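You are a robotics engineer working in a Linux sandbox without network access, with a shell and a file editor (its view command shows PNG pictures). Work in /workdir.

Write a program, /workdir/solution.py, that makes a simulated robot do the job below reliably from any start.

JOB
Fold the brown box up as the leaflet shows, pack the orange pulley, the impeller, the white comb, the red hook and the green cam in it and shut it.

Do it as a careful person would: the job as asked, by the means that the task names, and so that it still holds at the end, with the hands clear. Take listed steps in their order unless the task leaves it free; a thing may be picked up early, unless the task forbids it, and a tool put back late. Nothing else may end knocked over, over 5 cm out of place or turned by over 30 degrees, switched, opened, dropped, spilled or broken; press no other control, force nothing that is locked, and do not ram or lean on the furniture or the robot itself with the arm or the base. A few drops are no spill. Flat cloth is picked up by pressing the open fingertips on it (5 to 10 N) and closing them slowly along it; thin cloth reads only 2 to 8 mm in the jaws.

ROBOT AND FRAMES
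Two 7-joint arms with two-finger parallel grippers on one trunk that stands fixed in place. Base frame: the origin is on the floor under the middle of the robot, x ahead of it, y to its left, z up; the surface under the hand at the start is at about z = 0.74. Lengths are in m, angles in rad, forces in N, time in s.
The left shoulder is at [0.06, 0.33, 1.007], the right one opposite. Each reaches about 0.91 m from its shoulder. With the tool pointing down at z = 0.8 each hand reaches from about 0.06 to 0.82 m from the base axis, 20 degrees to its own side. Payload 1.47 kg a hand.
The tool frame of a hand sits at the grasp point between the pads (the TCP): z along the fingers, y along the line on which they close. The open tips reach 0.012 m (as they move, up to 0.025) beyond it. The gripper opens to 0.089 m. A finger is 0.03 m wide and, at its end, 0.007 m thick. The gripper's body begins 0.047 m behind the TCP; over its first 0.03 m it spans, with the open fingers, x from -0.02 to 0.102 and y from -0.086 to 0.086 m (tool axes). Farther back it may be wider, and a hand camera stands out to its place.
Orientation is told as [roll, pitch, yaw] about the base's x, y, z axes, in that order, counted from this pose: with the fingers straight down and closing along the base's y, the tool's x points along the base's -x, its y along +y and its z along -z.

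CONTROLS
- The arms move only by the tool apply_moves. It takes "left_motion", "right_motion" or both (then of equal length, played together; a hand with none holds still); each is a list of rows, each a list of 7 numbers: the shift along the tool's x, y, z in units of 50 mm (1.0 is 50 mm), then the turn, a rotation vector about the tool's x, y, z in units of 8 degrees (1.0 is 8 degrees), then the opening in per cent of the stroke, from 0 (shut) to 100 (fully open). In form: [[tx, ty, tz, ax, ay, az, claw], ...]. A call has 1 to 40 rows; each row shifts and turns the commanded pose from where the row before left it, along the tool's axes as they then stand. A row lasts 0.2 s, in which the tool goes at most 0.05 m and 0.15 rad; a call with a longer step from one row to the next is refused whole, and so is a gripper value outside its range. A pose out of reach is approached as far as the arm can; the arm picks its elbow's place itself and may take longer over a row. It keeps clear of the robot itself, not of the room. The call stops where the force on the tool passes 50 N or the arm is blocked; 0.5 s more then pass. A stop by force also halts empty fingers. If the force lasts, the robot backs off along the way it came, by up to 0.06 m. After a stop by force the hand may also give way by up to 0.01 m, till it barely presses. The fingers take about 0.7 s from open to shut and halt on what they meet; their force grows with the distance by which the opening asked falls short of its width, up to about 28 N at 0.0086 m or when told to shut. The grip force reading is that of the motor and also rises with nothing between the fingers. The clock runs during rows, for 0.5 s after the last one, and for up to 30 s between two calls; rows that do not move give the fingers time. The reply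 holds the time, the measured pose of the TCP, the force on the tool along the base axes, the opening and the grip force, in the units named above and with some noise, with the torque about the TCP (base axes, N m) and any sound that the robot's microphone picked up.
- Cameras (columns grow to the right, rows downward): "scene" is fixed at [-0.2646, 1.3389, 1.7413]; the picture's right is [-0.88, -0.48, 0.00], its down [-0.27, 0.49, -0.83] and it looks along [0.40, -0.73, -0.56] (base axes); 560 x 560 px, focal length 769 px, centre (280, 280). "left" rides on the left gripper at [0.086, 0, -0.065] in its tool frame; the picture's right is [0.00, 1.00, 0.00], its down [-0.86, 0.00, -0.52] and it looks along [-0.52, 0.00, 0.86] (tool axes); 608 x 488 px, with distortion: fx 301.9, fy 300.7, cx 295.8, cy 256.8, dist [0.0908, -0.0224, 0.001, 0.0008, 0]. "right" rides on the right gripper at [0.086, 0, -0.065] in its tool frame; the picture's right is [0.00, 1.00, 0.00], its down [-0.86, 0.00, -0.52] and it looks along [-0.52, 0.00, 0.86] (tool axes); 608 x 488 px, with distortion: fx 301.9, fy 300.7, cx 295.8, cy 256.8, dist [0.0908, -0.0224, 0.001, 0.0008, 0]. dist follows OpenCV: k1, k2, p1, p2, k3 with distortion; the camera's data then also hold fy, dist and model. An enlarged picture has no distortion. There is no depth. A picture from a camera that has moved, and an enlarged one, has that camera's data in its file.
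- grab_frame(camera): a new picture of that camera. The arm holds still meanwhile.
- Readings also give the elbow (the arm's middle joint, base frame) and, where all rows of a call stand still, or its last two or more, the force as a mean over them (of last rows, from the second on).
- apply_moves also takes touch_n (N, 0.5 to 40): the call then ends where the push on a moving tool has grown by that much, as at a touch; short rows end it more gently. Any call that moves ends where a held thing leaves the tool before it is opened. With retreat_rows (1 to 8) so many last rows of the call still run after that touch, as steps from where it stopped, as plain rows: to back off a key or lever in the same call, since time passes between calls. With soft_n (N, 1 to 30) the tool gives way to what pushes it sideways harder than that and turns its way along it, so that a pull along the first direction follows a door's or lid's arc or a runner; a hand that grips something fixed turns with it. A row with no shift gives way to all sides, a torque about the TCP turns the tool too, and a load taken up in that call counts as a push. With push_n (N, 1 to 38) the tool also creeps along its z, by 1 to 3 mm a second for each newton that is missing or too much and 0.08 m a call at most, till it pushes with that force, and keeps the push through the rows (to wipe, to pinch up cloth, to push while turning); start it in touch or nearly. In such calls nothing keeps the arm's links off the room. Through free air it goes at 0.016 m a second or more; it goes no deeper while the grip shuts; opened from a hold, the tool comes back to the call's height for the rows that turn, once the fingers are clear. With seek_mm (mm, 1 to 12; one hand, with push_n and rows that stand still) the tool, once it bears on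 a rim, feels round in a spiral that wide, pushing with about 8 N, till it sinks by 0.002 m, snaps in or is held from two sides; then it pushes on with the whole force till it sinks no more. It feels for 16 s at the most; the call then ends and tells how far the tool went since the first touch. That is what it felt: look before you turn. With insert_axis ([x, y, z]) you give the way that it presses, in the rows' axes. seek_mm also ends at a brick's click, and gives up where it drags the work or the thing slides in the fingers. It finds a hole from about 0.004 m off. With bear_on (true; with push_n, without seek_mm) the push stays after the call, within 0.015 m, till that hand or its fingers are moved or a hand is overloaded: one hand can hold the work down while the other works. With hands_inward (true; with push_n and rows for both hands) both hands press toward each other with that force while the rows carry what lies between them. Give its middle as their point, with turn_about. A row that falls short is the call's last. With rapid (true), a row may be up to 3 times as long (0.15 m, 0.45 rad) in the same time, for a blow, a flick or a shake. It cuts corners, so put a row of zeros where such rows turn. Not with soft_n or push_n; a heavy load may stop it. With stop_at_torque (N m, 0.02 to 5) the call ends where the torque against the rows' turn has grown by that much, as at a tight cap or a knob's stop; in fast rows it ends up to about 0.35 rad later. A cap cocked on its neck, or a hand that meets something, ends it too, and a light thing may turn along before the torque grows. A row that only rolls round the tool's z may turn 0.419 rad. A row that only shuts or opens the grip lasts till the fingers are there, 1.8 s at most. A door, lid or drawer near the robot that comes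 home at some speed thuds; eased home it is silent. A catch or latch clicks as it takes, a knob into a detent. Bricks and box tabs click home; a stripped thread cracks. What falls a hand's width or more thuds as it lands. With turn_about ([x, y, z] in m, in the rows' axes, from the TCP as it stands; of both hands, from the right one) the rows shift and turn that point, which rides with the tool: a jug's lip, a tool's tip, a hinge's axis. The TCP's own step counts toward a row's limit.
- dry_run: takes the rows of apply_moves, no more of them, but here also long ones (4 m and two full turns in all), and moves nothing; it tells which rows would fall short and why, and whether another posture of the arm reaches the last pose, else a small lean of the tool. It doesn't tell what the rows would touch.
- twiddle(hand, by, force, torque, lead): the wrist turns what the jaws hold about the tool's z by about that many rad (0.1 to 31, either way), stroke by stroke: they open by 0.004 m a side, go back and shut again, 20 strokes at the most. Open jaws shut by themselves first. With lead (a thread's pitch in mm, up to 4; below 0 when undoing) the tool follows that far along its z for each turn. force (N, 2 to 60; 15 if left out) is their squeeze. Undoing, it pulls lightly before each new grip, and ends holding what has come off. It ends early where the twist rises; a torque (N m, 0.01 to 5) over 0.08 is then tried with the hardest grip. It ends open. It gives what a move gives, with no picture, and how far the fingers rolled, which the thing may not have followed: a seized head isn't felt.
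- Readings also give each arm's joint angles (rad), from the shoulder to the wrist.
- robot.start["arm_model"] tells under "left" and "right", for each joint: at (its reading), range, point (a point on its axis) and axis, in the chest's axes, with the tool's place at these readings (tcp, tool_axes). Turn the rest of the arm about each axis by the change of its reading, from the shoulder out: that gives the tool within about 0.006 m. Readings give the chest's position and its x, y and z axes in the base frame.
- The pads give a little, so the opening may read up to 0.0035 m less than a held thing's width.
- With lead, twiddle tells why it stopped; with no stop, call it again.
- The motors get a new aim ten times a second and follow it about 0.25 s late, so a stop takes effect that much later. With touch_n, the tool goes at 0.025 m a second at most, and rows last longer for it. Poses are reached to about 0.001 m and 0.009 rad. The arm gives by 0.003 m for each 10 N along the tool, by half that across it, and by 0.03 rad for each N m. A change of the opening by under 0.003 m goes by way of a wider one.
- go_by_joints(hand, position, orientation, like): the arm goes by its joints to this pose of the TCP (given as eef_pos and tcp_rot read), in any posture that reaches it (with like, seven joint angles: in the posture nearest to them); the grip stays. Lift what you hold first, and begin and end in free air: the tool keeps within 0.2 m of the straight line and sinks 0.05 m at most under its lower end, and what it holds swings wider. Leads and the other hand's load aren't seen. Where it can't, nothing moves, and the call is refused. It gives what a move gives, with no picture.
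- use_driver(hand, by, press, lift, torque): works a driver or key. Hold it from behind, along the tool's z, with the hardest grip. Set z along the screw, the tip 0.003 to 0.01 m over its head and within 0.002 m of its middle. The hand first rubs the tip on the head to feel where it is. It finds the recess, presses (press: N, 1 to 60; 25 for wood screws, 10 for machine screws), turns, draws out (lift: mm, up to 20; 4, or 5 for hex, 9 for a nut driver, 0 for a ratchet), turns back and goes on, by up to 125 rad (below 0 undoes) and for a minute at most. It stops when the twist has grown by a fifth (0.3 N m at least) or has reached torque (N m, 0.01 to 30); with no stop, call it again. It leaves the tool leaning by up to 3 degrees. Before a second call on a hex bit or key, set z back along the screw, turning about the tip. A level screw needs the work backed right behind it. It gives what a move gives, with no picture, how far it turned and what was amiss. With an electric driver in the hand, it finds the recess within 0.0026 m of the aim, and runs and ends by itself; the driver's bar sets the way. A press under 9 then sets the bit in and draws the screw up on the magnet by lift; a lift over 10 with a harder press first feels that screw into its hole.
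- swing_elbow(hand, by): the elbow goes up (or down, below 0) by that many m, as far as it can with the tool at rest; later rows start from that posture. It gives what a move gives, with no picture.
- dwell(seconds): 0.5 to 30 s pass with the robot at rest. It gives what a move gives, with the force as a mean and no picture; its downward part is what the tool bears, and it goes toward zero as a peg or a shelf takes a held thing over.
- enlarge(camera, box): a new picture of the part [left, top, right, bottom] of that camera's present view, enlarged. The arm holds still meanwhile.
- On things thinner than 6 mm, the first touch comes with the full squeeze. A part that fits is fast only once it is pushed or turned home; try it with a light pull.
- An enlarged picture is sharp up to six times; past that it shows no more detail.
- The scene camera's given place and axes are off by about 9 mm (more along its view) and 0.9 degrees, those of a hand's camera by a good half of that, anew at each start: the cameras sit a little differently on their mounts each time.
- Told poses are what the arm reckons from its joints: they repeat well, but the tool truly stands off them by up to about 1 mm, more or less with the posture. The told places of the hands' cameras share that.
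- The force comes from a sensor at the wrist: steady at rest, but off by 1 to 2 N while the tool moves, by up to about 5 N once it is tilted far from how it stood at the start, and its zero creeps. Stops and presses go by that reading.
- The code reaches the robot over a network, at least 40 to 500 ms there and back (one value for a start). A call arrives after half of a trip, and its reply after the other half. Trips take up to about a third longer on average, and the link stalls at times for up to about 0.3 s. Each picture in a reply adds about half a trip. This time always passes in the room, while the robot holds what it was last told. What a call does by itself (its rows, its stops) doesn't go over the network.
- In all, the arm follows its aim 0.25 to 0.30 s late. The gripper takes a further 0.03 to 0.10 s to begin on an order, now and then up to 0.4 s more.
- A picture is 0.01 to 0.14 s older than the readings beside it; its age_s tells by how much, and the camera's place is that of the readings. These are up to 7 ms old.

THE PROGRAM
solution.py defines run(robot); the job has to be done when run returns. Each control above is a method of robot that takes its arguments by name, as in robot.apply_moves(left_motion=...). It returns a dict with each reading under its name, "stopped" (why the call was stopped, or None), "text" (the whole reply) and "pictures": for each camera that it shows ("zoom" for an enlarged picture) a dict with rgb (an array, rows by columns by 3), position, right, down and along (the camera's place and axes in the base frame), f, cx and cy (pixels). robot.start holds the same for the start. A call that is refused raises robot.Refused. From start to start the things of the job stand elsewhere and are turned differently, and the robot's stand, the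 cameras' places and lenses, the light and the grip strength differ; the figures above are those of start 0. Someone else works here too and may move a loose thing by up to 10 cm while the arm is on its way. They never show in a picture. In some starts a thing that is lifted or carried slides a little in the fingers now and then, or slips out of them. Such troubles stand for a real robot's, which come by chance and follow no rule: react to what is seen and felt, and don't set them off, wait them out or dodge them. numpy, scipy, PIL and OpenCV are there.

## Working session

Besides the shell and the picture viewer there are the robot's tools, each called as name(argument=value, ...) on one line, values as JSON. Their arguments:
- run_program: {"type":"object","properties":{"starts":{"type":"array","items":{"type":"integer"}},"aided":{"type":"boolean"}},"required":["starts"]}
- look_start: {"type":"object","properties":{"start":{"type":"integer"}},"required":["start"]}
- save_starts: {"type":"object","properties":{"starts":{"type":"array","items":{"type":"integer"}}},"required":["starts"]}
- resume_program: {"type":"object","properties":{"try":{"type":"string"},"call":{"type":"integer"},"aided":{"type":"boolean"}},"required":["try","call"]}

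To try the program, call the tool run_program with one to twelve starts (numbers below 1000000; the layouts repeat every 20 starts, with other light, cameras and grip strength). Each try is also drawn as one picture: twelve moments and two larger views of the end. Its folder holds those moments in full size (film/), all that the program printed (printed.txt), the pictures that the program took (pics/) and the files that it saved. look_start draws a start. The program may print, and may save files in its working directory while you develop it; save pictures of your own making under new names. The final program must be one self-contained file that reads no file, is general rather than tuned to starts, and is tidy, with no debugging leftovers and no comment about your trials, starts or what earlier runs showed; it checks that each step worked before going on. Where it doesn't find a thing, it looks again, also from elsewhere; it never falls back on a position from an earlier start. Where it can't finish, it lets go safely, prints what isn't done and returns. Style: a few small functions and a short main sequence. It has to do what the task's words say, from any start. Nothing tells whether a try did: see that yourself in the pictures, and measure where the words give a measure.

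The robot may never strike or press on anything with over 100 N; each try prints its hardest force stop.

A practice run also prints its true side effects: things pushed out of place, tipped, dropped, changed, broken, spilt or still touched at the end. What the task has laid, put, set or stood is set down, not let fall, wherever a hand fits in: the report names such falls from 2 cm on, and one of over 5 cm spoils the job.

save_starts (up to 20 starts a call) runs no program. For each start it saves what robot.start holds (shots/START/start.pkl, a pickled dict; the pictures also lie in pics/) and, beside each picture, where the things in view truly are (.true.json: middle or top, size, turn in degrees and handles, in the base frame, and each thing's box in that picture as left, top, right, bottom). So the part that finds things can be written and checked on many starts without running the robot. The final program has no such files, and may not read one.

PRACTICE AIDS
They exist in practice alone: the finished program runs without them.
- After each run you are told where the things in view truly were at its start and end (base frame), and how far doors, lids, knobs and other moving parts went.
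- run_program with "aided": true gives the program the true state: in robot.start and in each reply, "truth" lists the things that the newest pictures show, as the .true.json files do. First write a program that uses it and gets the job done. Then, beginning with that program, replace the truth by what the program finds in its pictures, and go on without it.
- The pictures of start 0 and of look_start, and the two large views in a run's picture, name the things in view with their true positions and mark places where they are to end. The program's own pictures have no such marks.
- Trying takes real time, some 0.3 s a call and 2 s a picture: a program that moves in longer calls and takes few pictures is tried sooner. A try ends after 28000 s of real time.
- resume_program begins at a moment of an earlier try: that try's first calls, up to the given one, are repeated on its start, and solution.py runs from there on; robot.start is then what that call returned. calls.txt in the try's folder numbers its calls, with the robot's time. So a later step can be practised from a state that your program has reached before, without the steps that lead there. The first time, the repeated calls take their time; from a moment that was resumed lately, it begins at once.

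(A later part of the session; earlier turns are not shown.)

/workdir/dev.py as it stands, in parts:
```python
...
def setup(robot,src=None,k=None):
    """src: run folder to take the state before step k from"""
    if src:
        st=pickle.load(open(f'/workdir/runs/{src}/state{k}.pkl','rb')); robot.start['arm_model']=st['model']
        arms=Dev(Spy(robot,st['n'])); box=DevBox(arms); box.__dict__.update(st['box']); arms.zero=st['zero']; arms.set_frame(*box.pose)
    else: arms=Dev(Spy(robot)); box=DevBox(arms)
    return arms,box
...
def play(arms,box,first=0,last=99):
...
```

```bash
cd /workdir && cat vision.py
```

```text
from core import *
import cv2
from scipy.ndimage import map_coordinates
from scipy.optimize import least_squares

TABLE = 740
CAMERA = (86, 0, -89)
PLAN_CORNER = vec(120, -450)
PLAN = np.dstack([*np.mgrid[:740, :1100] + PLAN_CORNER[:, None, None], np.full((740, 1100), TABLE)])
Part = namedtuple("Part", "hue strength light levels width length berth")
PARTS = {
    "red hook": Part((0, 9), (0.25, 1), 0.25, (2, 16), 50, 31, (-52, -17)),
    "white comb": Part((0, 181), (-1, 0.17), 1.3, (16,), 22, 54, (-40, 35)),
    "orange pulley": Part((18, 7), (0.46, 1), 1.0, (16,), 42, 42, (47, -21)),
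    "green cam": Part((130, 25), (0.16, 1), 0.25, (2, 16), 32, 45, (36, 31)),
    "impeller": Part((222, 18), (0.25, 1), 0.25, (2, 16), 47, 47, (-4, -18))}
Panel = namedtuple("Panel", "parent out hinge outline")


def both_halves(*half):
    return [*half, *[(-u, v) for u, v in half[::-1]]]


def blank():
    """The flat box as a tree of panels, each with the way out over its crease and the crease's distance."""
    panels = {
        "base": Panel(None, -V, -81.5, both_halves((86.5, -81.5), (86.5, 81.5))),
        "front": Panel("base", -V, 81.5, both_halves((86.5, -81.5), (86.5, -134.5))),
        "rim": Panel("front", -V, 134.5, both_halves((84, -134.5), (84, -141.3))),
        "inner": Panel("rim", -V, 141.3, both_halves((83.5, -141.3), (81.3, -191.5))),
        "back": Panel("base", V, 81.5, both_halves((86.5, 81.5), (86.5, 134.5))),
        "lid": Panel("back", V, 134.5, both_halves((82, 134.5), (82, 288))),
        "flap": Panel("lid", V, 288, both_halves((77, 288), (65, 332)))}
    ear = [(89.5, 78.5), (137.5, 78.5), (137.5, 117.5), (127.5, 137.5), (89.5, 137.5)]
    wing = [(82, 140.5), (90, 142.5), (101, 149.5), (110, 160.5), (120, 177), (126.5, 191.5), (126.5, 264), (82, 281)]
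    for s in (-1, 1):
        side = [(86.5 * s, -78.5), (139.5 * s, -78.5), (139.5 * s, 78.5), (86.5 * s, 78.5)]
        panels["side", s] = Panel("base", s * U, 86.5, side)
        panels["wing", s] = Panel("lid", s * U, 82, vec(*wing) * (s, 1))
        panels["tab", s] = Panel("inner", -V, 0, [(32 * s, -191), (66 * s, -191), (66 * s, -194.3), (32 * s, -194.3)])
        for e in (-1, 1):
            panels["ear", s, e] = Panel(("side", s), e * V, 78.5, vec(*ear) * (s, e))
    return panels


PANELS = blank()


def slabs(folds):
    """The corners of each panel in the frame of the box, with the creases bent by these angles."""
    places, corners = {None: (np.eye(3), np.zeros(3))}, []
    for name, (parent, out, hinge, outline) in PANELS.items():
        bend = Rotation.from_rotvec(np.cross(out, Z) * folds.get(name, 0), degrees=True).as_matrix()
        pivot, (rotation, shift) = hinge * out + 1.5 * Z, places[parent]
        rotation, shift = places[name] = rotation @ bend, shift + rotation @ (pivot - bend @ pivot)
        corners.append(vec(*[(u, v, z) for z in (0, 3) for u, v in outline]) @ rotation.T + shift)
    return corners


def placed(points, pose):
    return points @ turn("z", pose[2]).T + (pose[0], pose[1], TABLE)


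class View:
    """A picture of a hand's camera, freed of distortion. The mount is the camera's offset from its told place."""

    def __init__(self, shot, mount):
        self.lens = np.array([[shot["f"], 0, shot["cx"]], [0, shot["fy"], shot["cy"]], [0, 0, 1]])
        self.rgb = cv2.undistort(shot["rgb"], self.lens, np.array(shot["dist"])).astype(np.float32)
        self.position, self.mount = 1000 * np.array(shot["position"]), mount
        self.axes = np.array([shot["right"], shot["down"], shot["along"]])
        smooth = cv2.GaussianBlur(self.rgb, (0, 0), 0.8) + 4
        self.warmth = np.log(smooth[..., 0] / smooth[..., 2])
        self.light = smooth.max(axis=2)
        self.clear = cv2.erode(np.float32(self.light > 55), np.ones((5, 5)))

    def project(self, points):
        spin = Rotation.from_rotvec(self.mount[3:], degrees=True).as_matrix()
        rays = ((points - self.position) @ self.axes.T + self.mount[:3]) @ (self.lens @ spin).T
        return rays[..., :2] / np.maximum(rays[..., 2:], 20)

    def plan(self, image, height=0):
        """The image as a map of the level plane at this height over the table, 1 mm to a pixel."""
        return cv2.remap(image, np.float32(self.project(PLAN + height * Z)), None, cv2.INTER_LINEAR)

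    def silhouette(self, corners):
        mask = np.zeros(self.light.shape, np.float32)
        for slab in corners:
            cv2.fillConvexPoly(mask, cv2.convexHull(np.int32(16 * self.project(slab))), 1, shift=4)
        return mask

    def outline(self, corners):
        """Spots along the box's outline, each as two corners and a share of the way, and the outward normals."""
        spots, first, flat = [], 0, self.project(np.vstack(corners))
        for slab in corners:
            ring = first + cv2.convexHull(np.float32(flat[first:first + len(slab)]), returnPoints=False)[:, 0]
            for a, b in zip(ring, np.roll(ring, -1)):
                length = min(np.linalg.norm(flat[b] - flat[a]), 600)
                spots += [(a, b, step / length) for step in np.arange(3, length - 3, 5)]
            first += len(slab)
        spots = np.array(spots)
        along = flat[spots[:, 1].astype(int)] - flat[spots[:, 0].astype(int)]
        normals = along[:, ::-1] * (1, -1) / np.linalg.norm(along, axis=1, keepdims=True)
        beyond = self.project(points_at(spots, corners))[:, None] + vec(2, 4, 6)[:, None] * normals[:, None]
        free = sample(self.silhouette(corners), beyond).max(axis=1) < 0.5
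        return spots[free], normals[free]

    def edges(self, pixels, normals, reach):
        """Along each normal, how far out the card ends (nan if it doesn't), and whether that spot is in view."""
        steps = np.arange(-reach - 2, reach + 2.1, 0.5)
        lines = pixels[:, None] + steps[:, None] * normals[:, None]
        warmth = sample(self.warmth, lines)
        drop = warmth[:, :-8] - warmth[:, 8:]
        best = (drop - 0.01 * abs(steps[4:-4])).argmax(axis=1)[:, None]
        slope = np.maximum(-np.gradient(warmth, axis=1), 0) ** 2 * (abs(np.arange(len(steps)) - 4 - best) <= 4)
        offsets = (slope * steps).sum(axis=1) / (slope.sum(axis=1) + 1e-9) - 0.35
        seen = sample(self.clear, lines[:, ::4]).min(axis=1) > 0.5
        return np.where(seen & (drop.max(axis=1) > 0.2), offsets, np.nan), seen


def sample(image, pixels):
    return map_coordinates(image, [pixels[..., 1], pixels[..., 0]], order=1)


def points_at(spots, corners):
    corners, share = np.vstack(corners), spots[:, 2:]
    return (1 - share) * corners[spots[:, 0].astype(int)] + share * corners[spots[:, 1].astype(int)]


def search(views, folds, pose, span):
    """The pose within span (mm, mm, degrees) of this one at which most of the outline parts card from table."""
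    shifts = np.stack(np.meshgrid(*[np.arange(-s, s + 1, 8) for s in span[:2]], [0]), -1).reshape(-1, 1, 3)
    best = []
    for yaw in pose[2] + np.arange(-span[2], span[2] + 1, 3):
        corners, score = [placed(slab, (*pose[:2], yaw)) for slab in slabs(folds)], 0
        for view in views:
            spots, normals = (a[::2] for a in view.outline(corners))
            pixels = view.project(points_at(spots, corners) + shifts)
            inside, outside = pixels - 6 * normals, pixels + 6 * normals
            drop = np.clip(sample(view.warmth, inside) - sample(view.warmth, outside), -0.4, 0.4)
            score = score + (drop * sample(view.clear, inside) * sample(view.clear, outside)).sum(axis=1)
        best.append((score.max(), *(pose[:2] + shifts[score.argmax(), 0, :2]), yaw))
    return vec(*max(best)[1:])


def fit(views, folds, pose, loose=(), mounts=()):
    """Fits the pose, the loose creases and the given mounts to the card's edges. Also tells the share that fits."""
    start = np.concatenate([pose, [folds.get(name, 0) for name in loose], *mounts])
    spread = np.concatenate([(8, 8, 3), [10] * len(loose), *[(3, 3, 3, 0.3, 0.3, 0.3)] * len(mounts)])
    folds, values = dict(folds), start

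    def shape(values):
        folds.update(zip(loose, values[3:]))
        for mount, offset in zip(mounts, values[3 + len(loose):].reshape(-1, 6)):
            mount[:] = offset
        return [placed(slab, values) for slab in slabs(folds)]

    def misses(values):
        corners = shape(values)
        gaps = [((view.project(points_at(spots, corners)) - goals) * normals).sum(axis=1)
                for view, spots, normals, goals in matches]
        return np.concatenate([*gaps, 0.3 * (values - start) / spread])

    for reach in (12, 8, 4, 2):
        corners, matches, in_view = shape(values), [], 0
        for view in views:
            spots, normals = view.outline(corners)
            pixels = view.project(points_at(spots, corners))
            offsets, seen = view.edges(pixels, normals, reach)
            found, in_view = np.isfinite(offsets), in_view + seen.sum()
            matches.append((view, spots[found], normals[found], (pixels + offsets[:, None] * normals)[found]))
        result = least_squares(misses, values, x_scale=spread, loss="cauchy", f_scale=reach / 4, max_nfev=8)
        values = result.x
    gaps = misses(values)[:-len(values)]
    return values[:3], folds, (abs(gaps) < 2).sum() / max(in_view, 40)


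def bare(view, corners):
    """The map of where the view is hidden by neither the fingers nor the box."""
    return view.plan(view.clear * (1 - cv2.dilate(view.silhouette(corners), np.ones((7, 7))))) > 0.9


def table_edges(left_view, right_view, corners):
    """The x of the table's near edge and the y of its left edge."""
    def colours(view):
        colour = np.log(view.plan(cv2.GaussianBlur(view.rgb, (0, 0), 1.5)) + 4)
        return np.where(bare(view, corners)[..., None], colour - 0.7 * colour.mean(axis=2, keepdims=True), np.nan)

    def first_step(strip, least):
        steps = np.ma.masked_invalid(strip[8:] - strip[:-8])
        size = np.linalg.norm(np.ma.median(steps, axis=1).filled(0), axis=1) * (steps.count(axis=1)[:, 0] > least)
        if size.max() < 0.03:
            raise Snag("the table's edge isn't seen")
        first = np.argmax(size > 0.03)
        return 4 + first + np.average(np.arange(14), weights=np.append(size, [0] * 14)[first:first + 14] ** 2)

    near = 420 - first_step(colours(right_view)[300::-1, 50:600:2], 110)
    row = int(near - PLAN_CORNER[0])
    return near, 330 + first_step(colours(left_view)[row + 10:row + 330:2, 780:].transpose(1, 0, 2), 40)


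def hues(view, table):
    """Hue, strength and lightness of the picture, measured against the grey of the table."""
    grey = np.median(view.plan(view.rgb)[table], axis=0)
    return cv2.split(cv2.cvtColor(cv2.GaussianBlur(view.rgb, (0, 0), 0.7) / grey, cv2.COLOR_RGB2HSV))


def footprint(view, colours, part, floor=0):
    """The map of where the part's colour shows at each of its levels: its top, and its foot if its flanks show."""
    hue, strength, light = colours
    mask = (abs((hue - part.hue[0] + 180) % 360 - 180) < part.hue[1]) & (light > part.light)
    mask = np.float32(mask & (strength > part.strength[0]) & (strength <= part.strength[1]))
    return np.all([view.plan(mask, floor + level) > 0.4 for level in part.levels], axis=0)


def find_part(blobs, clutter, part):
    """All blobs that have the part's size and lie free, each as (misfit, x, y, direction of its width)."""
    blobs = cv2.morphologyEx(np.uint8(blobs), cv2.MORPH_CLOSE, np.ones((5, 5)))
    angles, found = np.arange(180), []
    across = np.array(polar(angles))
    for contour in cv2.findContours(blobs, cv2.RETR_EXTERNAL, cv2.CHAIN_APPROX_NONE)[0]:
        spans = (contour[:, 0, ::-1] + PLAN_CORNER) @ across
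        size, middle = np.ptp(spans, axis=0) + 1, (spans.max(axis=0) + spans.min(axis=0)) / 2
        misfit = np.hypot(size - part.width, np.roll(size, -90) - part.length)
        best = (misfit + 0.5 * size).argmin()
        centre = np.linalg.solve(across[:, [best, best - 90]].T, middle[[best, best - 90]])
        if misfit[best] < 10:
            ring = centre + np.vstack([radius * side * across.T for radius in (40, 46) for side in (-1, 1)])
            crowded = sample(clutter, (ring - PLAN_CORNER)[:, ::-1]).mean()
            found.append((misfit[best] + 20 * crowded, *centre, best))
    return sorted(spot for spot in found if spot[0] < 14)


def scan(view, folds, pose, name):
    """The angle of a crease at which the box's silhouette best covers the card in the picture."""
    def cover(angle):
        return view.silhouette([placed(slab, pose) for slab in slabs({**folds, name: angle})])

    card = view.warmth > np.median(view.warmth[cover(folds[name]) * view.clear > 0]) - 0.2
    return min(range(-15, 116, 5), key=lambda a: (abs(cover(a) - card) * view.clear).sum() + 2 * abs(a - folds[name]))


class Box:
    """What the pictures have shown: the box's pose and creases, the table's edges and where the parts lie."""

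    def __init__(self, arms):
        self.arms, self.pose, self.folds, self.table, self.parts, self.packed = arms, None, {}, None, {}, []
        self.mounts = {hand: np.zeros(6) for hand in HANDS}

    def view(self, hand):
        return View(self.arms.robot.grab_frame(camera=hand)["pictures"][hand], self.mounts[hand])

    def corners(self):
        return [placed(slab, self.pose) for slab in slabs(self.folds)]

    def believe(self, pose, folds, share):
        """Takes a fit for true if most of the outline bears it out."""
        if share > 0.7:
            self.pose, self.folds = pose, folds
            self.arms.set_frame(*pose)
        return share > 0.7

    def track(self, view, expected):
        """Finds the box near where it was, else farther off, and measures the creases that should have moved."""
        guesses = [{**self.folds, **expected}] + [{**dict.fromkeys(expected, 0), **self.folds}] * bool(expected)
        for span in ((0, 0, 0), (32, 32, 9), (136, 136, 36)):
            for folds in map(dict, guesses):
                pose = fit([view], folds, search([view], folds, self.pose, span))[0]
                for name in expected:
                    folds[name] = scan(view, folds, pose, name)
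                if self.believe(*fit([view], folds, pose, list(expected))):
                    return True
        return False

    def holds(self, spot):
        return bool(np.all(abs(spot - self.pose[:2]) < 80))

    def table_map(self):
        near, left = self.table
        return (PLAN[..., 0] > near) & (PLAN[..., 0] < near + 460) & (PLAN[..., 1] < left)

    def note_parts(self, view):
        """Notes where the parts in this view lie and gives their names."""
        table, corners, seen = self.table_map(), self.corners(), []
        _, strength, light = colours = hues(view, table & bare(view, corners))
        clutter = 1 - view.plan(np.maximum((abs(light - 0.97) < 0.22) & (strength < 0.12), view.silhouette(corners)))
        for name, part in PARTS.items():
            for spot in find_part(footprint(view, colours, part) & table, clutter, part)[:1]:
                if name not in self.parts or spot[0] < self.parts[name][0] + 3:
                    self.parts[name] = vec(*spot)
                    seen.append(name)
        return seen

    def note_contents(self, view):
        """Notes which parts lie in the tray, clear of where the lid's wings and flap will come."""
        colours, self.packed = hues(view, self.table_map() & bare(view, self.corners())), []
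        for name, part in PARTS.items():
            u, v, _ = self.arms.to_box(PLAN[footprint(view, colours, part, 3)]).T
            inside, clear = (abs(u) < 85) & (abs(v) < 80), (abs(u) < 78) & (abs(v - 4) < 72)
            if clear.sum() > max(120, 0.95 * inside.sum()):
                self.packed.append(name)
        self.note_parts(view)
```

```bash
cd /workdir && cat > solution.py <<'EOF'
import sys; sys.path.insert(0,'/workdir')
from dev import *
def run(robot):
    arms,box=setup(robot); print('DONE' if play(arms,box) else 'FAILED')
EOF
cp solution.py dev_solution.py; nproc; free -g
```

```text
2
               total        used        free      shared  buff/cache   available
Mem:               3           0           3           0           0           3
Swap:              0           0           0
```

run_program(starts=[0,6,9,13,16,19], aided=true)

```text
start 0: the program ran to its end; ended at 1039 s after 405 calls; force stops 1, the hardest at 50 N; side effects: none; picture: runs/066_start0/film.png
truly, at the start (base frame, m): brown box middle [0.451, 0.135, 0.741], turned 33.0 degrees; orange pulley middle [0.684, -0.104, 0.748], turned -110.0 degrees; brown box inside top [0.45, 0.136, 0.743], turned 33.0 degrees; impeller middle [0.348, -0.099, 0.748], turned -176.0 degrees; white comb middle [0.577, -0.171, 0.748], turned 38.0 degrees; red hook middle [0.481, -0.138, 0.748], turned -45.0 degrees; green cam middle [0.654, -0.028, 0.748], turned -107.0 degrees; yellow plug middle [0.534, -0.276, 0.745], turned -90.0 degrees; yellow plug middle [0.534, -0.324, 0.745], turned -90.0 degrees; brown box front wall middle [0.51, 0.045, 0.741], turned to -0.0 degrees (shut 90.0, open 0.0); brown box left side middle [0.356, 0.073, 0.741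], turned to -0.0 degrees (shut 90.0, open 0.0); yellow lead middle [0.424, -0.3, 0.743]; brown box wall top middle [0.527, 0.02, 0.741], turned to -0.0 degrees (shut 90.0, open 0.0); brown box back wall middle [0.391, 0.225, 0.741], turned to -0.0 degrees (shut 90.0, open 0.0); brown box right side middle [0.545, 0.197, 0.741], turned to -0.0 degrees (shut 90.0, open 0.0); brown box left front ear middle [0.416, -0.017, 0.741], turned to -0.0 degrees (shut 90.0, open 0.0)
truly, at the end (base frame, m): brown box wall top middle [0.454, -0.02, 0.795], turned to 82.1 degrees (shut 90.0, open 0.0); brown box front wall middle [0.454, -0.023, 0.768], turned to 89.5 degrees (shut 90.0, open 0.0); brown box inner wall middle [0.454, -0.016, 0.769], turned to 97.0 degrees (shut 90.0, open 0.0); yellow plug middle [0.534, -0.276, 0.745], turned -90.0 degrees; yellow lead middle [0.424, -0.3, 0.743]; brown box lid middle [0.454, 0.066, 0.791], turned to 94.2 degrees (shut 90.0, open 0.0); brown box back wall middle [0.454, 0.141, 0.768], turned to 88.2 degrees (shut 90.0, open 0.0); yellow plug middle [0.534, -0.324, 0.745], turned -90.0 degrees; brown box right lid wing middle [0.534, 0.063, 0.771], turned to 95.5 degrees (shut 90.0, open 0.0); brown box left lid wing middle [0.374, 0.063, 0.771], turned to 95.1 degrees (shut 90.0, open 0.0); brown box right side middle [0.541, 0.059, 0.768], turned to 89.6 degrees (shut 90.0, open 0.0); brown box left side middle [0.367, 0.059, 0.768], turned to 89.6 degrees (shut 90.0, open 0.0); red plug middle [0.534, -0.391, 0.745], turned -90.0 degrees; red lead middle [0.425, -0.415, 0.743]; red plug middle [0.534, -0.439, 0.745], turned -90.0 degrees
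truly, parts that move: brown box front wall turns from 90 (shut) to 0 (open) degrees: -0 at the start, -0.1 to 91.6 on the way, 89.5 at the end; brown box left side turns from 90 (shut) to 0 (open) degrees: -0 at the start, -0 to 145.6 on the way, 89.6 at the end; brown box wall top turns from 90 (shut) to 0 (open) degrees: -0 at the start, -0.1 to 97.4 on the way, 82.1 at the end; brown box back wall turns from 90 (shut) to 0 (open) degrees: -0 at the start, -0.9 to 90.5 on the way, 88.2 at the end; brown box right side turns from 90 (shut) to 0 (open) degrees: -0 at the start, -0 to 145.2 on the way, 89.6 at the end; brown box left front ear turns from 90 (shut) to 0 (open) degrees: -0 at the start, -25.7 to 152.6 on the way, 89.6 at the end; brown box inner wall turns from 90 (shut) to 0 (open) degrees: -0 at the start, -1.6 to 108.9 on the way, 97 at the end; brown box right front ear turns from 90 (shut) to 0 (open) degrees: -0 at the start, -24.3 to 152.4 on the way, 89.6 at the end
#21[50.0] drag_blank:93 L(40.4 121.5 4.1) e(0 0 0) F(-0 -0 2) J(5 18 -6 132 31 35 -27) R(24.2 -171.9 4.5) e(0 0 0) F(0 -0 0) J(34 23 4 126 27 23 13) stopped in row 12 (left hand): the force on the tool passed its limit at 50 N (the readings are from after the stop); the commanded pose is now the measured one
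SNAG #21 a move was cut short ['fold_side:165', 'square_blank:107', 'bring:75', 'drag_blank:93']
CHECK FAILED 1 fold up the near side #28 (-1 0 1) 9 0 
CHECK FAILED 5 fold and lock the front wall #150 (-1 -0 1) 2 0 iw-2 lbe85 lfe84 ls84 rbe86 rfe81 rs83 wt6
DONE

start 6: the program ran to its end; ended at 856 s after 378 calls; force stops 0; side effects: none; picture: runs/066_start6/film.png
truly, at the start (base frame, m): brown box middle [0.407, 0.04, 0.741], turned -26.0 degrees; orange pulley middle [0.479, -0.297, 0.748], turned 14.0 degrees; brown box inside top [0.407, 0.042, 0.743], turned -26.0 degrees; impeller middle [0.311, -0.192, 0.748], turned -62.0 degrees; white comb middle [0.61, -0.05, 0.748], turned 143.0 degrees; red hook middle [0.624, -0.285, 0.748], turned 103.0 degrees; green cam middle [0.591, -0.126, 0.748], turned 2.0 degrees; brown box back wall middle [0.454, 0.137, 0.741], turned to -0.0 degrees (shut 90.0, open 0.0); brown box right back ear middle [0.555, 0.088, 0.741], turned to 0.0 degrees (shut 90.0, open 0.0); brown box right side middle [0.508, -0.009, 0.741], turned to -0.0 degrees (shut 90.0, open 0.0); brown box lid middle [0.499, 0.23, 0.741], turned to 0.0 degrees (shut 90.0, open 0.0); brown box right lid wing middle [0.592, 0.188, 0.741], turned to 0.0 degrees (shut 90.0, open 0.0); brown box left back ear middle [0.352, 0.186, 0.741], turned to 0.0 degrees (shut 90.0, open 0.0); brown box left side middle [0.305, 0.089, 0.741], turned to -0.0 degrees (shut 90.0, open 0.0); brown box left lid wing middle [0.408, 0.278, 0.741], turned to 0.0 degrees (shut 90.0, open 0.0); brown box front wall middle [0.359, -0.057, 0.741], turned to -0.0 degrees (shut 90.0, open 0.0)
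truly, at the end (base frame, m): brown box back wall middle [0.406, 0.132, 0.768], turned to 89.8 degrees (shut 90.0, open 0.0); brown box wall top middle [0.407, -0.028, 0.795], turned to 82.8 degrees (shut 90.0, open 0.0); brown box lid middle [0.406, 0.056, 0.791], turned to 92.6 degrees (shut 90.0, open 0.0); brown box front wall middle [0.407, -0.031, 0.768], turned to 89.5 degrees (shut 90.0, open 0.0); brown box inner wall middle [0.407, -0.024, 0.769], turned to 96.4 degrees (shut 90.0, open 0.0); brown box lid flap middle [0.407, -0.021, 0.766], turned to 87.5 degrees (shut 90.0, open 0.0); brown box left lid wing middle [0.326, 0.053, 0.771], turned to 95.4 degrees (shut 90.0, open 0.0); brown box right lid wing middle [0.487, 0.054, 0.771], turned to 94.5 degrees (shut 90.0, open 0.0); brown box left side middle [0.319, 0.05, 0.768], turned to 89.5 degrees (shut 90.0, open 0.0); brown box right side middle [0.493, 0.051, 0.768], turned to 89.5 degrees (shut 90.0, open 0.0); yellow plug middle [0.484, -0.376, 0.745], turned -90.0 degrees; yellow lead middle [0.374, -0.4, 0.743]; yellow plug middle [0.484, -0.424, 0.745], turned -90.0 degrees; red plug middle [0.484, -0.491, 0.745], turned -90.0 degrees; box leaflet middle [0.781, -0.029, 0.873], turned -90.0 degrees; red lead middle [0.375, -0.515, 0.743]
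truly, parts that move: brown box back wall turns from 90 (shut) to 0 (open) degrees: -0 at the start, -1.1 to 90.9 on the way, 89.8 at the end; brown box right back ear turns from 90 (shut) to 0 (open) degrees: 0 at the start, -25 to 154 on the way, 89.6 at the end; brown box right side turns from 90 (shut) to 0 (open) degrees: -0 at the start, -0 to 145.4 on the way, 89.5 at the end; brown box lid turns from 90 (shut) to 0 (open) degrees: 0 at the start, -0.4 to 93.1 on the way, 92.6 at the end; brown box right lid wing turns from 90 (shut) to 0 (open) degrees: 0 at the start, 0 to 163.4 on the way, 94.5 at the end; brown box left back ear turns from 90 (shut) to 0 (open) degrees: 0 at the start, -24.3 to 155.4 on the way, 89.6 at the end; brown box left side turns from 90 (shut) to 0 (open) degrees: -0 at the start, -0 to 145.1 on the way, 89.5 at the end; brown box left lid wing turns from 90 (shut) to 0 (open) degrees: 0 at the start, 0 to 165.6 on the way, 95.4 at the end
CHECK FAILED 12 shut the lid #361 (0 1 1) 0 0 fw90 iw96 lfe90 llw95 l92 lf88 rfe90 rlw94 wt83
DONE

start 9: the program ran to its end; ended at 878 s after 384 calls; force stops 0; side effects: none; picture: runs/066_start9/film.png
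truly, at the start (base frame, m): brown box middle [0.364, 0.045, 0.741], turned -5.0 degrees; orange pulley middle [0.537, -0.132, 0.748], turned 78.0 degrees; brown box inside top [0.364, 0.047, 0.743], turned -5.0 degrees; impeller middle [0.509, -0.207, 0.748], turned 32.0 degrees; white comb middle [0.393, -0.231, 0.748], turned -35.0 degrees; red hook middle [0.565, -0.004, 0.748], turned -126.0 degrees; green cam middle [0.554, 0.135, 0.748], turned -127.0 degrees; box leaflet middle [0.781, 0.197, 0.873], turned -89.0 degrees; yellow plug middle [0.484, -0.276, 0.745], turned -90.0 degrees; yellow plug middle [0.484, -0.324, 0.745], turned -90.0 degrees; brown box right lid wing middle [0.486, 0.25, 0.741], turned to 0.0 degrees (shut 90.0, open 0.0); yellow lead middle [0.374, -0.3, 0.743]; red plug middle [0.484, -0.391, 0.745], turned -90.0 degrees; brown box right back ear middle [0.486, 0.142, 0.741], turned to 0.0 degrees (shut 90.0, open 0.0); red plug middle [0.484, -0.439, 0.745], turned -90.0 degrees; red lead middle [0.375, -0.415, 0.743]
truly, at the end (base frame, m): brown box back wall middle [0.409, 0.147, 0.768], turned to 88.4 degrees (shut 90.0, open 0.0); brown box wall top middle [0.408, -0.013, 0.795], turned to 83.0 degrees (shut 90.0, open 0.0); brown box lid middle [0.409, 0.072, 0.791], turned to 94.0 degrees (shut 90.0, open 0.0); brown box front wall middle [0.408, -0.017, 0.768], turned to 89.5 degrees (shut 90.0, open 0.0); brown box inner wall middle [0.408, -0.01, 0.769], turned to 96.2 degrees (shut 90.0, open 0.0); brown box lid flap middle [0.408, -0.005, 0.766], turned to 85.9 degrees (shut 90.0, open 0.0); brown box left lid wing middle [0.329, 0.07, 0.771], turned to 95.8 degrees (shut 90.0, open 0.0); brown box right lid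 wing middle [0.489, 0.068, 0.771], turned to 95.0 degrees (shut 90.0, open 0.0); brown box left side middle [0.322, 0.066, 0.768], turned to 89.6 degrees (shut 90.0, open 0.0); brown box right side middle [0.495, 0.064, 0.768], turned to 89.6 degrees (shut 90.0, open 0.0); yellow plug middle [0.484, -0.276, 0.745], turned -90.0 degrees; yellow lead middle [0.374, -0.3, 0.743]; yellow plug middle [0.484, -0.324, 0.745], turned -90.0 degrees; red plug middle [0.484, -0.391, 0.745], turned -90.0 degrees; red lead middle [0.375, -0.415, 0.743]; red plug middle [0.484, -0.439, 0.745], turned -90.0 degrees
truly, parts that move: brown box right lid wing turns from 90 (shut) to 0 (open) degrees: 0 at the start, 0 to 163.9 on the way, 95 at the end; brown box right back ear turns from 90 (shut) to 0 (open) degrees: 0 at the start, -24.2 to 153 on the way, 89.5 at the end; brown box inner wall turns from 90 (shut) to 0 (open) degrees: -0 at the start, -0 to 109.4 on the way, 96.2 at the end; brown box wall top turns from 90 (shut) to 0 (open) degrees: -0 at the start, -0.3 to 97.4 on the way, 83 at the end; brown box right front ear turns from 90 (shut) to 0 (open) degrees: -0 at the start, -24.3 to 153.9 on the way, 89.6 at the end; brown box front wall turns from 90 (shut) to 0 (open) degrees: -0 at the start, -0 to 90.9 on the way, 89.5 at the end; brown box back wall turns from 90 (shut) to 0 (open) degrees: -0 at the start, -0.8 to 91 on the way, 88.4 at the end; brown box lid turns from 90 (shut) to 0 (open) degrees: 0 at the start, -0.3 to 94.3 on the way, 94 at the end
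CHECK FAILED 12 shut the lid #367 (0 -1 1) 0 0 fw90 iw97 lfe90 l94 lf86 rfe90 wt83
DONE

start 13: the program ran to its end; ended at 527 s after 202 calls; force stops 0; side effects: none; picture: runs/066_start13/film.png
truly, at the start (base frame, m): brown box middle [0.464, 0.165, 0.741], turned 27.0 degrees; orange pulley middle [0.598, -0.103, 0.748], turned 83.0 degrees; brown box inside top [0.463, 0.167, 0.743], turned 27.0 degrees; impeller middle [0.382, -0.068, 0.748], turned 102.0 degrees; white comb middle [0.715, 0.048, 0.748], turned 169.0 degrees; red hook middle [0.512, -0.07, 0.748], turned -165.0 degrees; green cam middle [0.431, -0.175, 0.748], turned 177.0 degrees; yellow plug middle [0.534, -0.276, 0.745], turned -90.0 degrees; yellow plug middle [0.534, -0.324, 0.745], turned -90.0 degrees; red plug middle [0.534, -0.391, 0.745], turned -90.0 degrees; yellow lead middle [0.424, -0.3, 0.743]; brown box back wall middle [0.414, 0.261, 0.741], turned to -0.0 degrees (shut 90.0, open 0.0); red plug middle [0.534, -0.439, 0.745], turned -90.0 degrees; brown box left side middle [0.363, 0.113, 0.741], turned to -0.0 degrees (shut 90.0, open 0.0); brown box left back ear middle [0.314, 0.209, 0.741], turned to 0.0 degrees (shut 90.0, open 0.0); brown box front wall middle [0.513, 0.069, 0.741], turned to -0.0 degrees (shut 90.0, open 0.0)
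truly, at the end (base frame, m): brown box middle [0.463, 0.179, 0.741], turned 2.0 degrees; orange pulley middle [0.598, -0.103, 0.748], turned 83.0 degrees; brown box inside top [0.463, 0.181, 0.743], turned 2.0 degrees; impeller middle [0.382, -0.068, 0.748], turned 102.0 degrees; white comb middle [0.715, 0.048, 0.748], turned 169.0 degrees; red hook middle [0.512, -0.07, 0.748], turned -165.0 degrees; green cam middle [0.431, -0.175, 0.748], turned 177.0 degrees; brown box left back ear middle [0.399, 0.257, 0.772], turned to 86.9 degrees (shut 90.0, open 0.0); brown box right back ear middle [0.521, 0.262, 0.771], turned to 84.9 degrees (shut 90.0, open 0.0); brown box left side middle [0.373, 0.177, 0.768], turned to 81.6 degrees (shut 90.0, open 0.0); brown box right side middle [0.552, 0.182, 0.768], turned to 83.5 degrees (shut 90.0, open 0.0); brown box back wall middle [0.46, 0.288, 0.742], turned to 0.1 degrees (shut 90.0, open 0.0); brown box inner wall middle [0.468, 0.012, 0.743], turned to -1.4 degrees (shut 90.0, open 0.0); brown box left front ear middle [0.404, 0.094, 0.772], turned to 78.6 degrees (shut 90.0, open 0.0); brown box wall top middle [0.467, 0.041, 0.742], turned to 3.7 degrees (shut 90.0, open 0.0); brown box right front ear middle [0.526, 0.098, 0.771], turned to 79.2 degrees (shut 90.0, open 0.0)
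truly, parts that move: brown box back wall turns from 90 (shut) to 0 (open) degrees: -0 at the start, -1.2 to 0.2 on the way, 0.1 at the end; brown box left side turns from 90 (shut) to 0 (open) degrees: -0 at the start, -0 to 146.1 on the way, 81.6 at the end; brown box left back ear turns from 90 (shut) to 0 (open) degrees: 0 at the start, -27 to 155.3 on the way, 86.9 at the end; brown box front wall turns from 90 (shut) to 0 (open) degrees: -0 at the start, -0 to 1 on the way, 0.1 at the end; brown box right side turns from 90 (shut) to 0 (open) degrees: -0 at the start, -0 to 144.9 on the way, 83.5 at the end; brown box right back ear turns from 90 (shut) to 0 (open) degrees: 0 at the start, -23.6 to 152.1 on the way, 84.9 at the end; brown box left front ear turns from 90 (shut) to 0 (open) degrees: -0 at the start, -27.1 to 154.4 on the way, 78.6 at the end; brown box wall top turns from 90 (shut) to 0 (open) degrees: -0 at the start, -0.1 to 3.7 on the way, 3.7 at the end
CHECK FAILED 5 fold and lock the front wall #148 (2 1 1) 2 0 iw-2 lbe87 lfe79 ls82 rbe85 rfe80 rs84 wt4
CHECK FAILED 5 fold and lock the front wall #166 (2 2 1) 2 0 iw-2 lbe87 lfe79 ls82 rbe85 rfe80 rs84 wt4
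CHECK FAILED 5 fold and lock the front wall #184 (2 1 1) 2 0 lbe87 lfe79 ls82 rbe85 rfe80 rs84 wt4
CHECK FAILED 5 fold and lock the front wall #202 (2 1 1) 2 0 lbe87 lfe79 ls82 rbe85 rfe79 rs84 wt4
FAILED

start 16: the program ran to its end; ended at 535 s after 189 calls; force stops 0; side effects: none; picture: runs/066_start16/film.png
truly, at the start (base frame, m): brown box middle [0.469, 0.123, 0.741], turned 17.0 degrees; orange pulley middle [0.507, -0.147, 0.748], turned -121.0 degrees; brown box inside top [0.468, 0.124, 0.743], turned 17.0 degrees; impeller middle [0.589, -0.108, 0.748], turned -148.0 degrees; white comb middle [0.763, -0.142, 0.748], turned -146.0 degrees; red hook middle [0.693, -0.047, 0.748], turned 158.0 degrees; green cam middle [0.727, 0.042, 0.748], turned 86.0 degrees; yellow plug middle [0.584, -0.274, 0.745], turned -90.0 degrees; red plug middle [0.584, -0.341, 0.745], turned -90.0 degrees; yellow plug middle [0.584, -0.226, 0.745], turned -90.0 degrees; red plug middle [0.584, -0.389, 0.745], turned -90.0 degrees; yellow lead middle [0.474, -0.25, 0.743]; red lead middle [0.475, -0.365, 0.743]; brown box back wall middle [0.437, 0.226, 0.741], turned to -0.0 degrees (shut 90.0, open 0.0); brown box left back ear middle [0.329, 0.192, 0.741], turned to 0.0 degrees (shut 90.0, open 0.0); brown box lid middle [0.406, 0.324, 0.741], turned to -0.0 degrees (shut 90.0, open 0.0)
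truly, at the end (base frame, m): brown box middle [0.503, 0.176, 0.742], turned 0.0 degrees; orange pulley middle [0.507, -0.147, 0.748], turned -121.0 degrees; brown box inside top [0.503, 0.177, 0.743], turned 0.0 degrees; impeller middle [0.589, -0.108, 0.748], turned -148.0 degrees; red hook middle [0.693, -0.047, 0.748], turned 158.0 degrees; green cam middle [0.727, 0.042, 0.748], turned 86.0 degrees; brown box left back ear middle [0.442, 0.256, 0.771], turned to 86.3 degrees (shut 90.0, open 0.0); brown box right back ear middle [0.563, 0.256, 0.771], turned to 85.9 degrees (shut 90.0, open 0.0); brown box left side middle [0.413, 0.176, 0.768], turned to 83.6 degrees (shut 90.0, open 0.0); brown box right side middle [0.592, 0.176, 0.768], turned to 84.4 degrees (shut 90.0, open 0.0); brown box back wall middle [0.503, 0.284, 0.742], turned to 0.1 degrees (shut 90.0, open 0.0); brown box inner wall middle [0.503, 0.008, 0.743], turned to -1.4 degrees (shut 90.0, open 0.0); brown box right front ear middle [0.563, 0.091, 0.771], turned to 77.5 degrees (shut 90.0, open 0.0); brown box left front ear middle [0.442, 0.091, 0.771], turned to 77.8 degrees (shut 90.0, open 0.0); brown box wall top middle [0.503, 0.037, 0.742], turned to 3.8 degrees (shut 90.0, open 0.0); brown box front wall middle [0.503, 0.067, 0.742], turned to -0.0 degrees (shut 90.0, open 0.0)
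truly, parts that move: brown box back wall turns from 90 (shut) to 0 (open) degrees: -0 at the start, -1.3 to 0.2 on the way, 0.1 at the end; brown box left back ear turns from 90 (shut) to 0 (open) degrees: 0 at the start, -24.8 to 154.4 on the way, 86.3 at the end; brown box lid turns from 90 (shut) to 0 (open) degrees: -0 at the start, -0.2 to 0.1 on the way, -0.1 at the end; brown box left front ear turns from 90 (shut) to 0 (open) degrees: -0 at the start, -24.8 to 153.1 on the way, 77.8 at the end; brown box left lid wing turns from 90 (shut) to 0 (open) degrees: 0 at the start, 0 to 0.1 on the way, 0.1 at the end; brown box inner wall turns from 90 (shut) to 0 (open) degrees: -0 at the start, -1.6 to 0.1 on the way, -1.4 at the end; brown box left side turns from 90 (shut) to 0 (open) degrees: -0 at the start, -0 to 145.3 on the way, 83.6 at the end; brown box right back ear turns from 90 (shut) to 0 (open) degrees: 0 at the start, -25.5 to 153 on the way, 85.9 at the end
CHECK FAILED 5 fold and lock the front wall #135 (0 2 1) 0 0 iw-2 lbe86 lfe85 ls84 rbe86 rfe79 rs85 wt4
CHECK FAILED 5 fold and lock the front wall #153 (-0 1 1) 0 0 iw-2 lbe86 lfe82 ls84 rbe86 rfe79 rs84 wt4
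CHECK FAILED 5 fold and lock the front wall #171 (-0 2 2) 0 0 lbe86 lfe78 ls84 rbe86 rfe78 rs84 wt4
CHECK FAILED 5 fold and lock the front wall #189 (0 2 2) 0 0 lbe86 lfe78 ls84 rbe86 rfe78 rs84 wt4
FAILED

start 19: the program ran to its end; ended at 878 s after 369 calls; force stops 0; side effects: none; picture: runs/066_start19/film.png
truly, at the start (base frame, m): brown box middle [0.44, 0.177, 0.741], turned 5.0 degrees; orange pulley middle [0.309, -0.096, 0.748], turned -147.0 degrees; brown box inside top [0.44, 0.178, 0.743], turned 5.0 degrees; impeller middle [0.587, -0.146, 0.748], turned -70.0 degrees; white comb middle [0.474, -0.047, 0.748], turned 5.0 degrees; red hook middle [0.395, -0.082, 0.748], turned 52.0 degrees; green cam middle [0.461, -0.102, 0.748], turned -176.0 degrees; red plug middle [0.483, -0.341, 0.745], turned -90.0 degrees; yellow plug middle [0.483, -0.274, 0.745], turned -90.0 degrees; red plug middle [0.483, -0.389, 0.745], turned -90.0 degrees; yellow plug middle [0.483, -0.226, 0.745], turned -90.0 degrees; brown box front wall middle [0.449, 0.069, 0.741], turned to -0.0 degrees (shut 90.0, open 0.0); brown box left side middle [0.327, 0.167, 0.741], turned to -0.0 degrees (shut 90.0, open 0.0); brown box wall top middle [0.452, 0.039, 0.741], turned to -0.0 degrees (shut 90.0, open 0.0); brown box right side middle [0.552, 0.187, 0.741], turned to -0.0 degrees (shut 90.0, open 0.0); brown box back wall middle [0.43, 0.285, 0.741], turned to -0.0 degrees (shut 90.0, open 0.0)
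truly, at the end (base frame, m): brown box middle [0.408, 0.107, 0.741], turned 0.0 degrees; brown box back wall middle [0.408, 0.189, 0.768], turned to 89.9 degrees (shut 90.0, open 0.0); brown box wall top middle [0.407, 0.029, 0.795], turned to 82.6 degrees (shut 90.0, open 0.0); brown box lid middle [0.408, 0.113, 0.791], turned to 92.6 degrees (shut 90.0, open 0.0); brown box front wall middle [0.407, 0.026, 0.768], turned to 89.5 degrees (shut 90.0, open 0.0); brown box inner wall middle [0.407, 0.033, 0.769], turned to 96.6 degrees (shut 90.0, open 0.0); brown box left lid wing middle [0.328, 0.11, 0.771], turned to 96.7 degrees (shut 90.0, open 0.0); brown box right lid wing middle [0.488, 0.11, 0.771], turned to 95.6 degrees (shut 90.0, open 0.0); brown box left side middle [0.321, 0.108, 0.768], turned to 89.5 degrees (shut 90.0, open 0.0); brown box right side middle [0.494, 0.107, 0.768], turned to 89.5 degrees (shut 90.0, open 0.0); yellow plug middle [0.483, -0.226, 0.745], turned -90.0 degrees; yellow lead middle [0.374, -0.25, 0.743]; yellow plug middle [0.483, -0.274, 0.745], turned -90.0 degrees; red plug middle [0.483, -0.341, 0.745], turned -90.0 degrees; red lead middle [0.374, -0.365, 0.743]; box leaflet middle [0.733, 0.229, 0.873], turned -78.0 degrees
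truly, parts that move: brown box front wall turns from 90 (shut) to 0 (open) degrees: -0 at the start, -0 to 91.3 on the way, 89.5 at the end; brown box left side turns from 90 (shut) to 0 (open) degrees: -0 at the start, -0 to 145.9 on the way, 89.5 at the end; brown box wall top turns from 90 (shut) to 0 (open) degrees: -0 at the start, -0.1 to 97.3 on the way, 82.6 at the end; brown box right side turns from 90 (shut) to 0 (open) degrees: -0 at the start, -0 to 144.3 on the way, 89.5 at the end; brown box back wall turns from 90 (shut) to 0 (open) degrees: -0 at the start, -1.1 to 90.9 on the way, 89.9 at the end; brown box left front ear turns from 90 (shut) to 0 (open) degrees: -0 at the start, -26.5 to 154 on the way, 89.6 at the end; brown box right front ear turns from 90 (shut) to 0 (open) degrees: -0 at the start, -22 to 152.6 on the way, 89.6 at the end; brown box inner wall turns from 90 (shut) to 0 (open) degrees: -0 at the start, -0 to 109.8 on the way, 96.6 at the end
DONE
```

```bash
cd /workdir; cat lg.sh; ./lg.sh 066_start16 "STEP 5" 26; echo; ./lg.sh 066_start13 "STEP 5" 26; echo; ./lg.sh 066_start19 "STEP 5" 16
```

```text
#!/bin/bash
# lg.sh run from-pattern [n]
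sed -n "/$2/,\$p" runs/$1/log.txt | grep -v "fly [LR]\|park:" | sed 's/J([^)]*)//g' | cut -c1-${4:-190} | head -${3:-30}
STEP 5 #98 t293 fold and lock the front wall
#102[303.8] hold_down:112 L(0.9 45.8 12.9) e(1 1 -1) F(0 -0 0) w49.6 
#103[306.0] hold_down:115 L(-0.5 45.5 5.1) e(4 -1 12) F(-4 1 22) w51.8 
#104[307.2] bear:170 L(-1.2 45.4 4.9) e(6 -1 14) F(-1 -0 24) w52.8 
#105[310.1] press_edge:134 R(-0.2 -213.1 6.7) e(-0 0 1) F(-0 0 -0) 
#106[313.1] press_edge:136 R(-0.3 -205.9 -0.0) e(2 -8 -1) F(2 -10 1) 
#108[325.1] raise_front:207 R(0.2 -90.9 98.8) e(1 -0 1) F(0 -0 0) 
#109[327.9] raise_front:208 R(1.0 -211.2 85.5) e(1 -0 0) F(-0 -0 -0) 
#110[331.7] roll_front:218 R(1.2 -187.0 58.4) e(1 -0 1) F(0 -1 2) w49.6 
#111[336.3] roll_front:220 R(-0.8 -88.8 79.7) e(-1 0 0) F(0 -0 0) w49.6 
#112[338.7] roll_front:224 R(-0.8 -76.1 66.3) e(-1 -0 -0) F(-0 0 0) w50.9 
#113[340.1] roll_front:224 R(-0.4 -72.1 54.2) e(-0 -1 0) F(-0 0 -0) w44.2 
#114[341.5] roll_front:224 R(-0.8 -72.5 45.9) e(-1 -1 -0) F(-0 0 -0) w36.5 
#115[342.9] roll_front:224 R(-0.9 -73.3 40.2) e(-1 -0 0) F(-0 1 -0) w32.3 
#116[344.4] roll_front:224 R(0.1 -72.9 33.9) e(-0 -0 0) F(0 0 -0) w27.2 
#117[346.3] roll_front:224 R(-0.3 -69.9 24.8) e(-0 -0 1) F(-0 1 -1) w29.1 
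#118[348.5] roll_front:224 R(-0.4 -66.8 13.1) e(-0 -1 0) F(-0 1 -2) w35.2 
#119[349.7] roll_front:224 R(-0.8 -70.4 11.9) e(-1 0 -0) F(-0 1 -2) w26.2 
#120[350.9] roll_front:224 R(-0.7 -74.3 13.0) e(-1 -0 0) F(-0 1 -2) w17.3 
#121[352.3] roll_front:224 R(-0.2 -77.9 13.5) e(-0 -0 0) F(-0 1 -2) w10.2 
#122[353.9] roll_front:227 R(-0.6 -78.1 13.8) e(-1 -0 1) F(-0 1 -2) 
#123[355.7] roll_front:228 R(-1.0 -78.9 74.7) e(-1 -1 -0) F(-0 1 -2) w30.1 
#124[358.9] fold_front:241 R(-0.8 -74.0 50.8) e(-1 -0 -0) F(-0 1 -2) 
#125[360.1] fold_front:242 R(-0.4 -74.9 80.3) e(-1 -1 0) F(-0 1 -2) 
#126[364.5] fold_front:241 R(-43.4 -74.2 52.1) e(1 -0 3) F(2 0 2) 
#127[365.7] fold_front:242 R(-46.1 -74.4 80.1) e(-1 -0 0) F(-0 1 -2) 

STEP 5 #111 t306 fold and lock the front wall
#115[316.3] hold_down:112 L(1.8 44.9 14.6) e(2 -0 1) F(0 -0 -0) w49.6 
#116[318.4] hold_down:115 L(-0.8 45.1 5.0) e(3 -1 10) F(-3 0 22) w52.1 
#117[319.4] bear:170 L(-1.2 45.2 4.7) e(5 -1 12) F(-3 -0 26) w52.4 
#118[322.2] press_edge:134 R(0.5 -213.6 5.4) e(1 -0 -1) F(0 -0 -0) 
#119[325.1] press_edge:136 R(-0.2 -206.6 0.2) e(2 -8 -1) F(-1 -10 2) 
#121[336.8] raise_front:207 R(-1.5 -91.6 98.6) e(-1 -0 1) F(-0 0 0) 
#122[339.2] raise_front:208 R(-0.9 -211.8 86.1) e(-1 -0 1) F(-0 0 0) 
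#123[342.9] roll_front:218 R(-1.2 -187.4 58.6) e(-1 -0 1) F(0 -0 0) w50.1 
#124[347.6] roll_front:220 R(-0.1 -89.0 79.2) e(-0 0 -0) F(-0 0 -0) w50.1 
#125[349.8] roll_front:224 R(0.2 -76.0 66.2) e(0 -0 -0) F(-0 0 -0) w50.7 
#126[351.0] roll_front:224 R(0.7 -71.3 53.9) e(1 0 -0) F(-0 0 0) w44.5 
#127[352.2] roll_front:224 R(0.2 -72.0 45.6) e(0 -0 -0) F(-0 0 -0) w36.4 
#128[353.5] roll_front:224 R(0.4 -72.9 39.8) e(0 0 -0) F(-0 0 0) w31.6 
#129[354.7] roll_front:224 R(0.9 -72.7 33.4) e(1 -0 -0) F(0 1 -0) w27.2 
#130[356.5] roll_front:224 R(0.9 -69.8 23.6) e(1 -0 -0) F(-0 0 -0) w29.1 
#131[358.5] roll_front:224 R(0.5 -66.3 12.8) e(0 -0 -0) F(-0 0 -0) w35.3 
#132[359.6] roll_front:224 R(0.2 -70.0 11.5) e(0 0 -1) F(-1 0 -0) w26.3 
#133[360.6] roll_front:224 R(0.3 -74.4 12.7) e(0 -0 -0) F(-0 0 -0) w17.1 
#134[361.7] roll_front:224 R(0.9 -77.6 13.0) e(1 0 -0) F(-0 0 -0) w10.4 
#135[363.1] roll_front:227 R(0.6 -77.7 12.8) e(1 0 -0) F(-0 0 -0) 
#136[365.0] roll_front:228 R(0.7 -77.7 74.9) e(1 0 -0) F(-0 0 -0) w30.5 
#137[368.0] fold_front:241 R(0.2 -73.5 50.4) e(0 0 -1) F(-0 0 -0) 
#138[369.0] fold_front:242 R(1.1 -73.7 80.1) e(1 0 0) F(-0 0 -0) 
#139[373.3] fold_front:241 R(-44.6 -73.8 48.7) e(0 0 -0) F(-1 -0 -0) 
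#140[374.1] fold_front:242 R(-44.3 -73.8 79.3) e(1 0 -1) F(-0 0 0) 

STEP 5 #111 t318 fold and lock the front wall
#115[329.3] hold_down:112 L(0.4 44.9 14.2) e(0 -0 0) F(0 -0 -0) w49.6 
#116[331.5] hold_down:115 L(0.9 45.0 4.9) e(5 -1 10) F(-3 -0 22) w52.0 
#117[332.7] bear:170 L(0.3 45.1 4.7) e(6 -0 11) F(-2 -1 24) w52.0 
#118[335.4] press_edge:134 R(0.2 -213.5 5.9) e(0 0 -0) F(0 -0 -0) 
#119[338.2] press_edge:136 R(0.5 -207.3 0.5) e(2 -7 -0) F(2 -11 4) 
#121[350.2] raise_front:207 R(-0.5 -93.3 97.9) e(-0 -1 0) F(0 -1 2) 
#122[352.6] raise_front:208 R(-0.6 -213.0 85.4) e(-1 -1 0) F(0 0 0) 
#123[356.4] roll_front:218 R(-0.5 -187.7 58.0) e(-1 -1 1) F(-1 0 0) w49.6 
#124[360.9] roll_front:220 R(0.6 -88.9 78.7) e(0 0 -1) F(-0 -1 0) w49.6 
#125[363.2] roll_front:224 R(1.1 -75.7 67.1) e(1 0 0) F(0 -1 3) w51.7 
#126[364.6] roll_front:224 R(1.8 -70.1 56.8) e(2 1 3) F(0 -1 5) w44.9 
#127[366.0] roll_front:224 R(1.8 -69.0 51.7) e(2 3 5) F(1 2 9) w38.1 
#128[367.4] roll_front:224 R(1.9 -71.3 43.5) e(2 2 3) F(1 1 6) w33.2 
#130[370.9] roll_front:224 R(1.7 -70.5 36.5) e(2 2 3) F(1 3 6) w29.2 
#131[372.3] roll_front:224 R(1.0 -68.2 26.4) e(1 1 2) F(1 2 5) w30.4 
```

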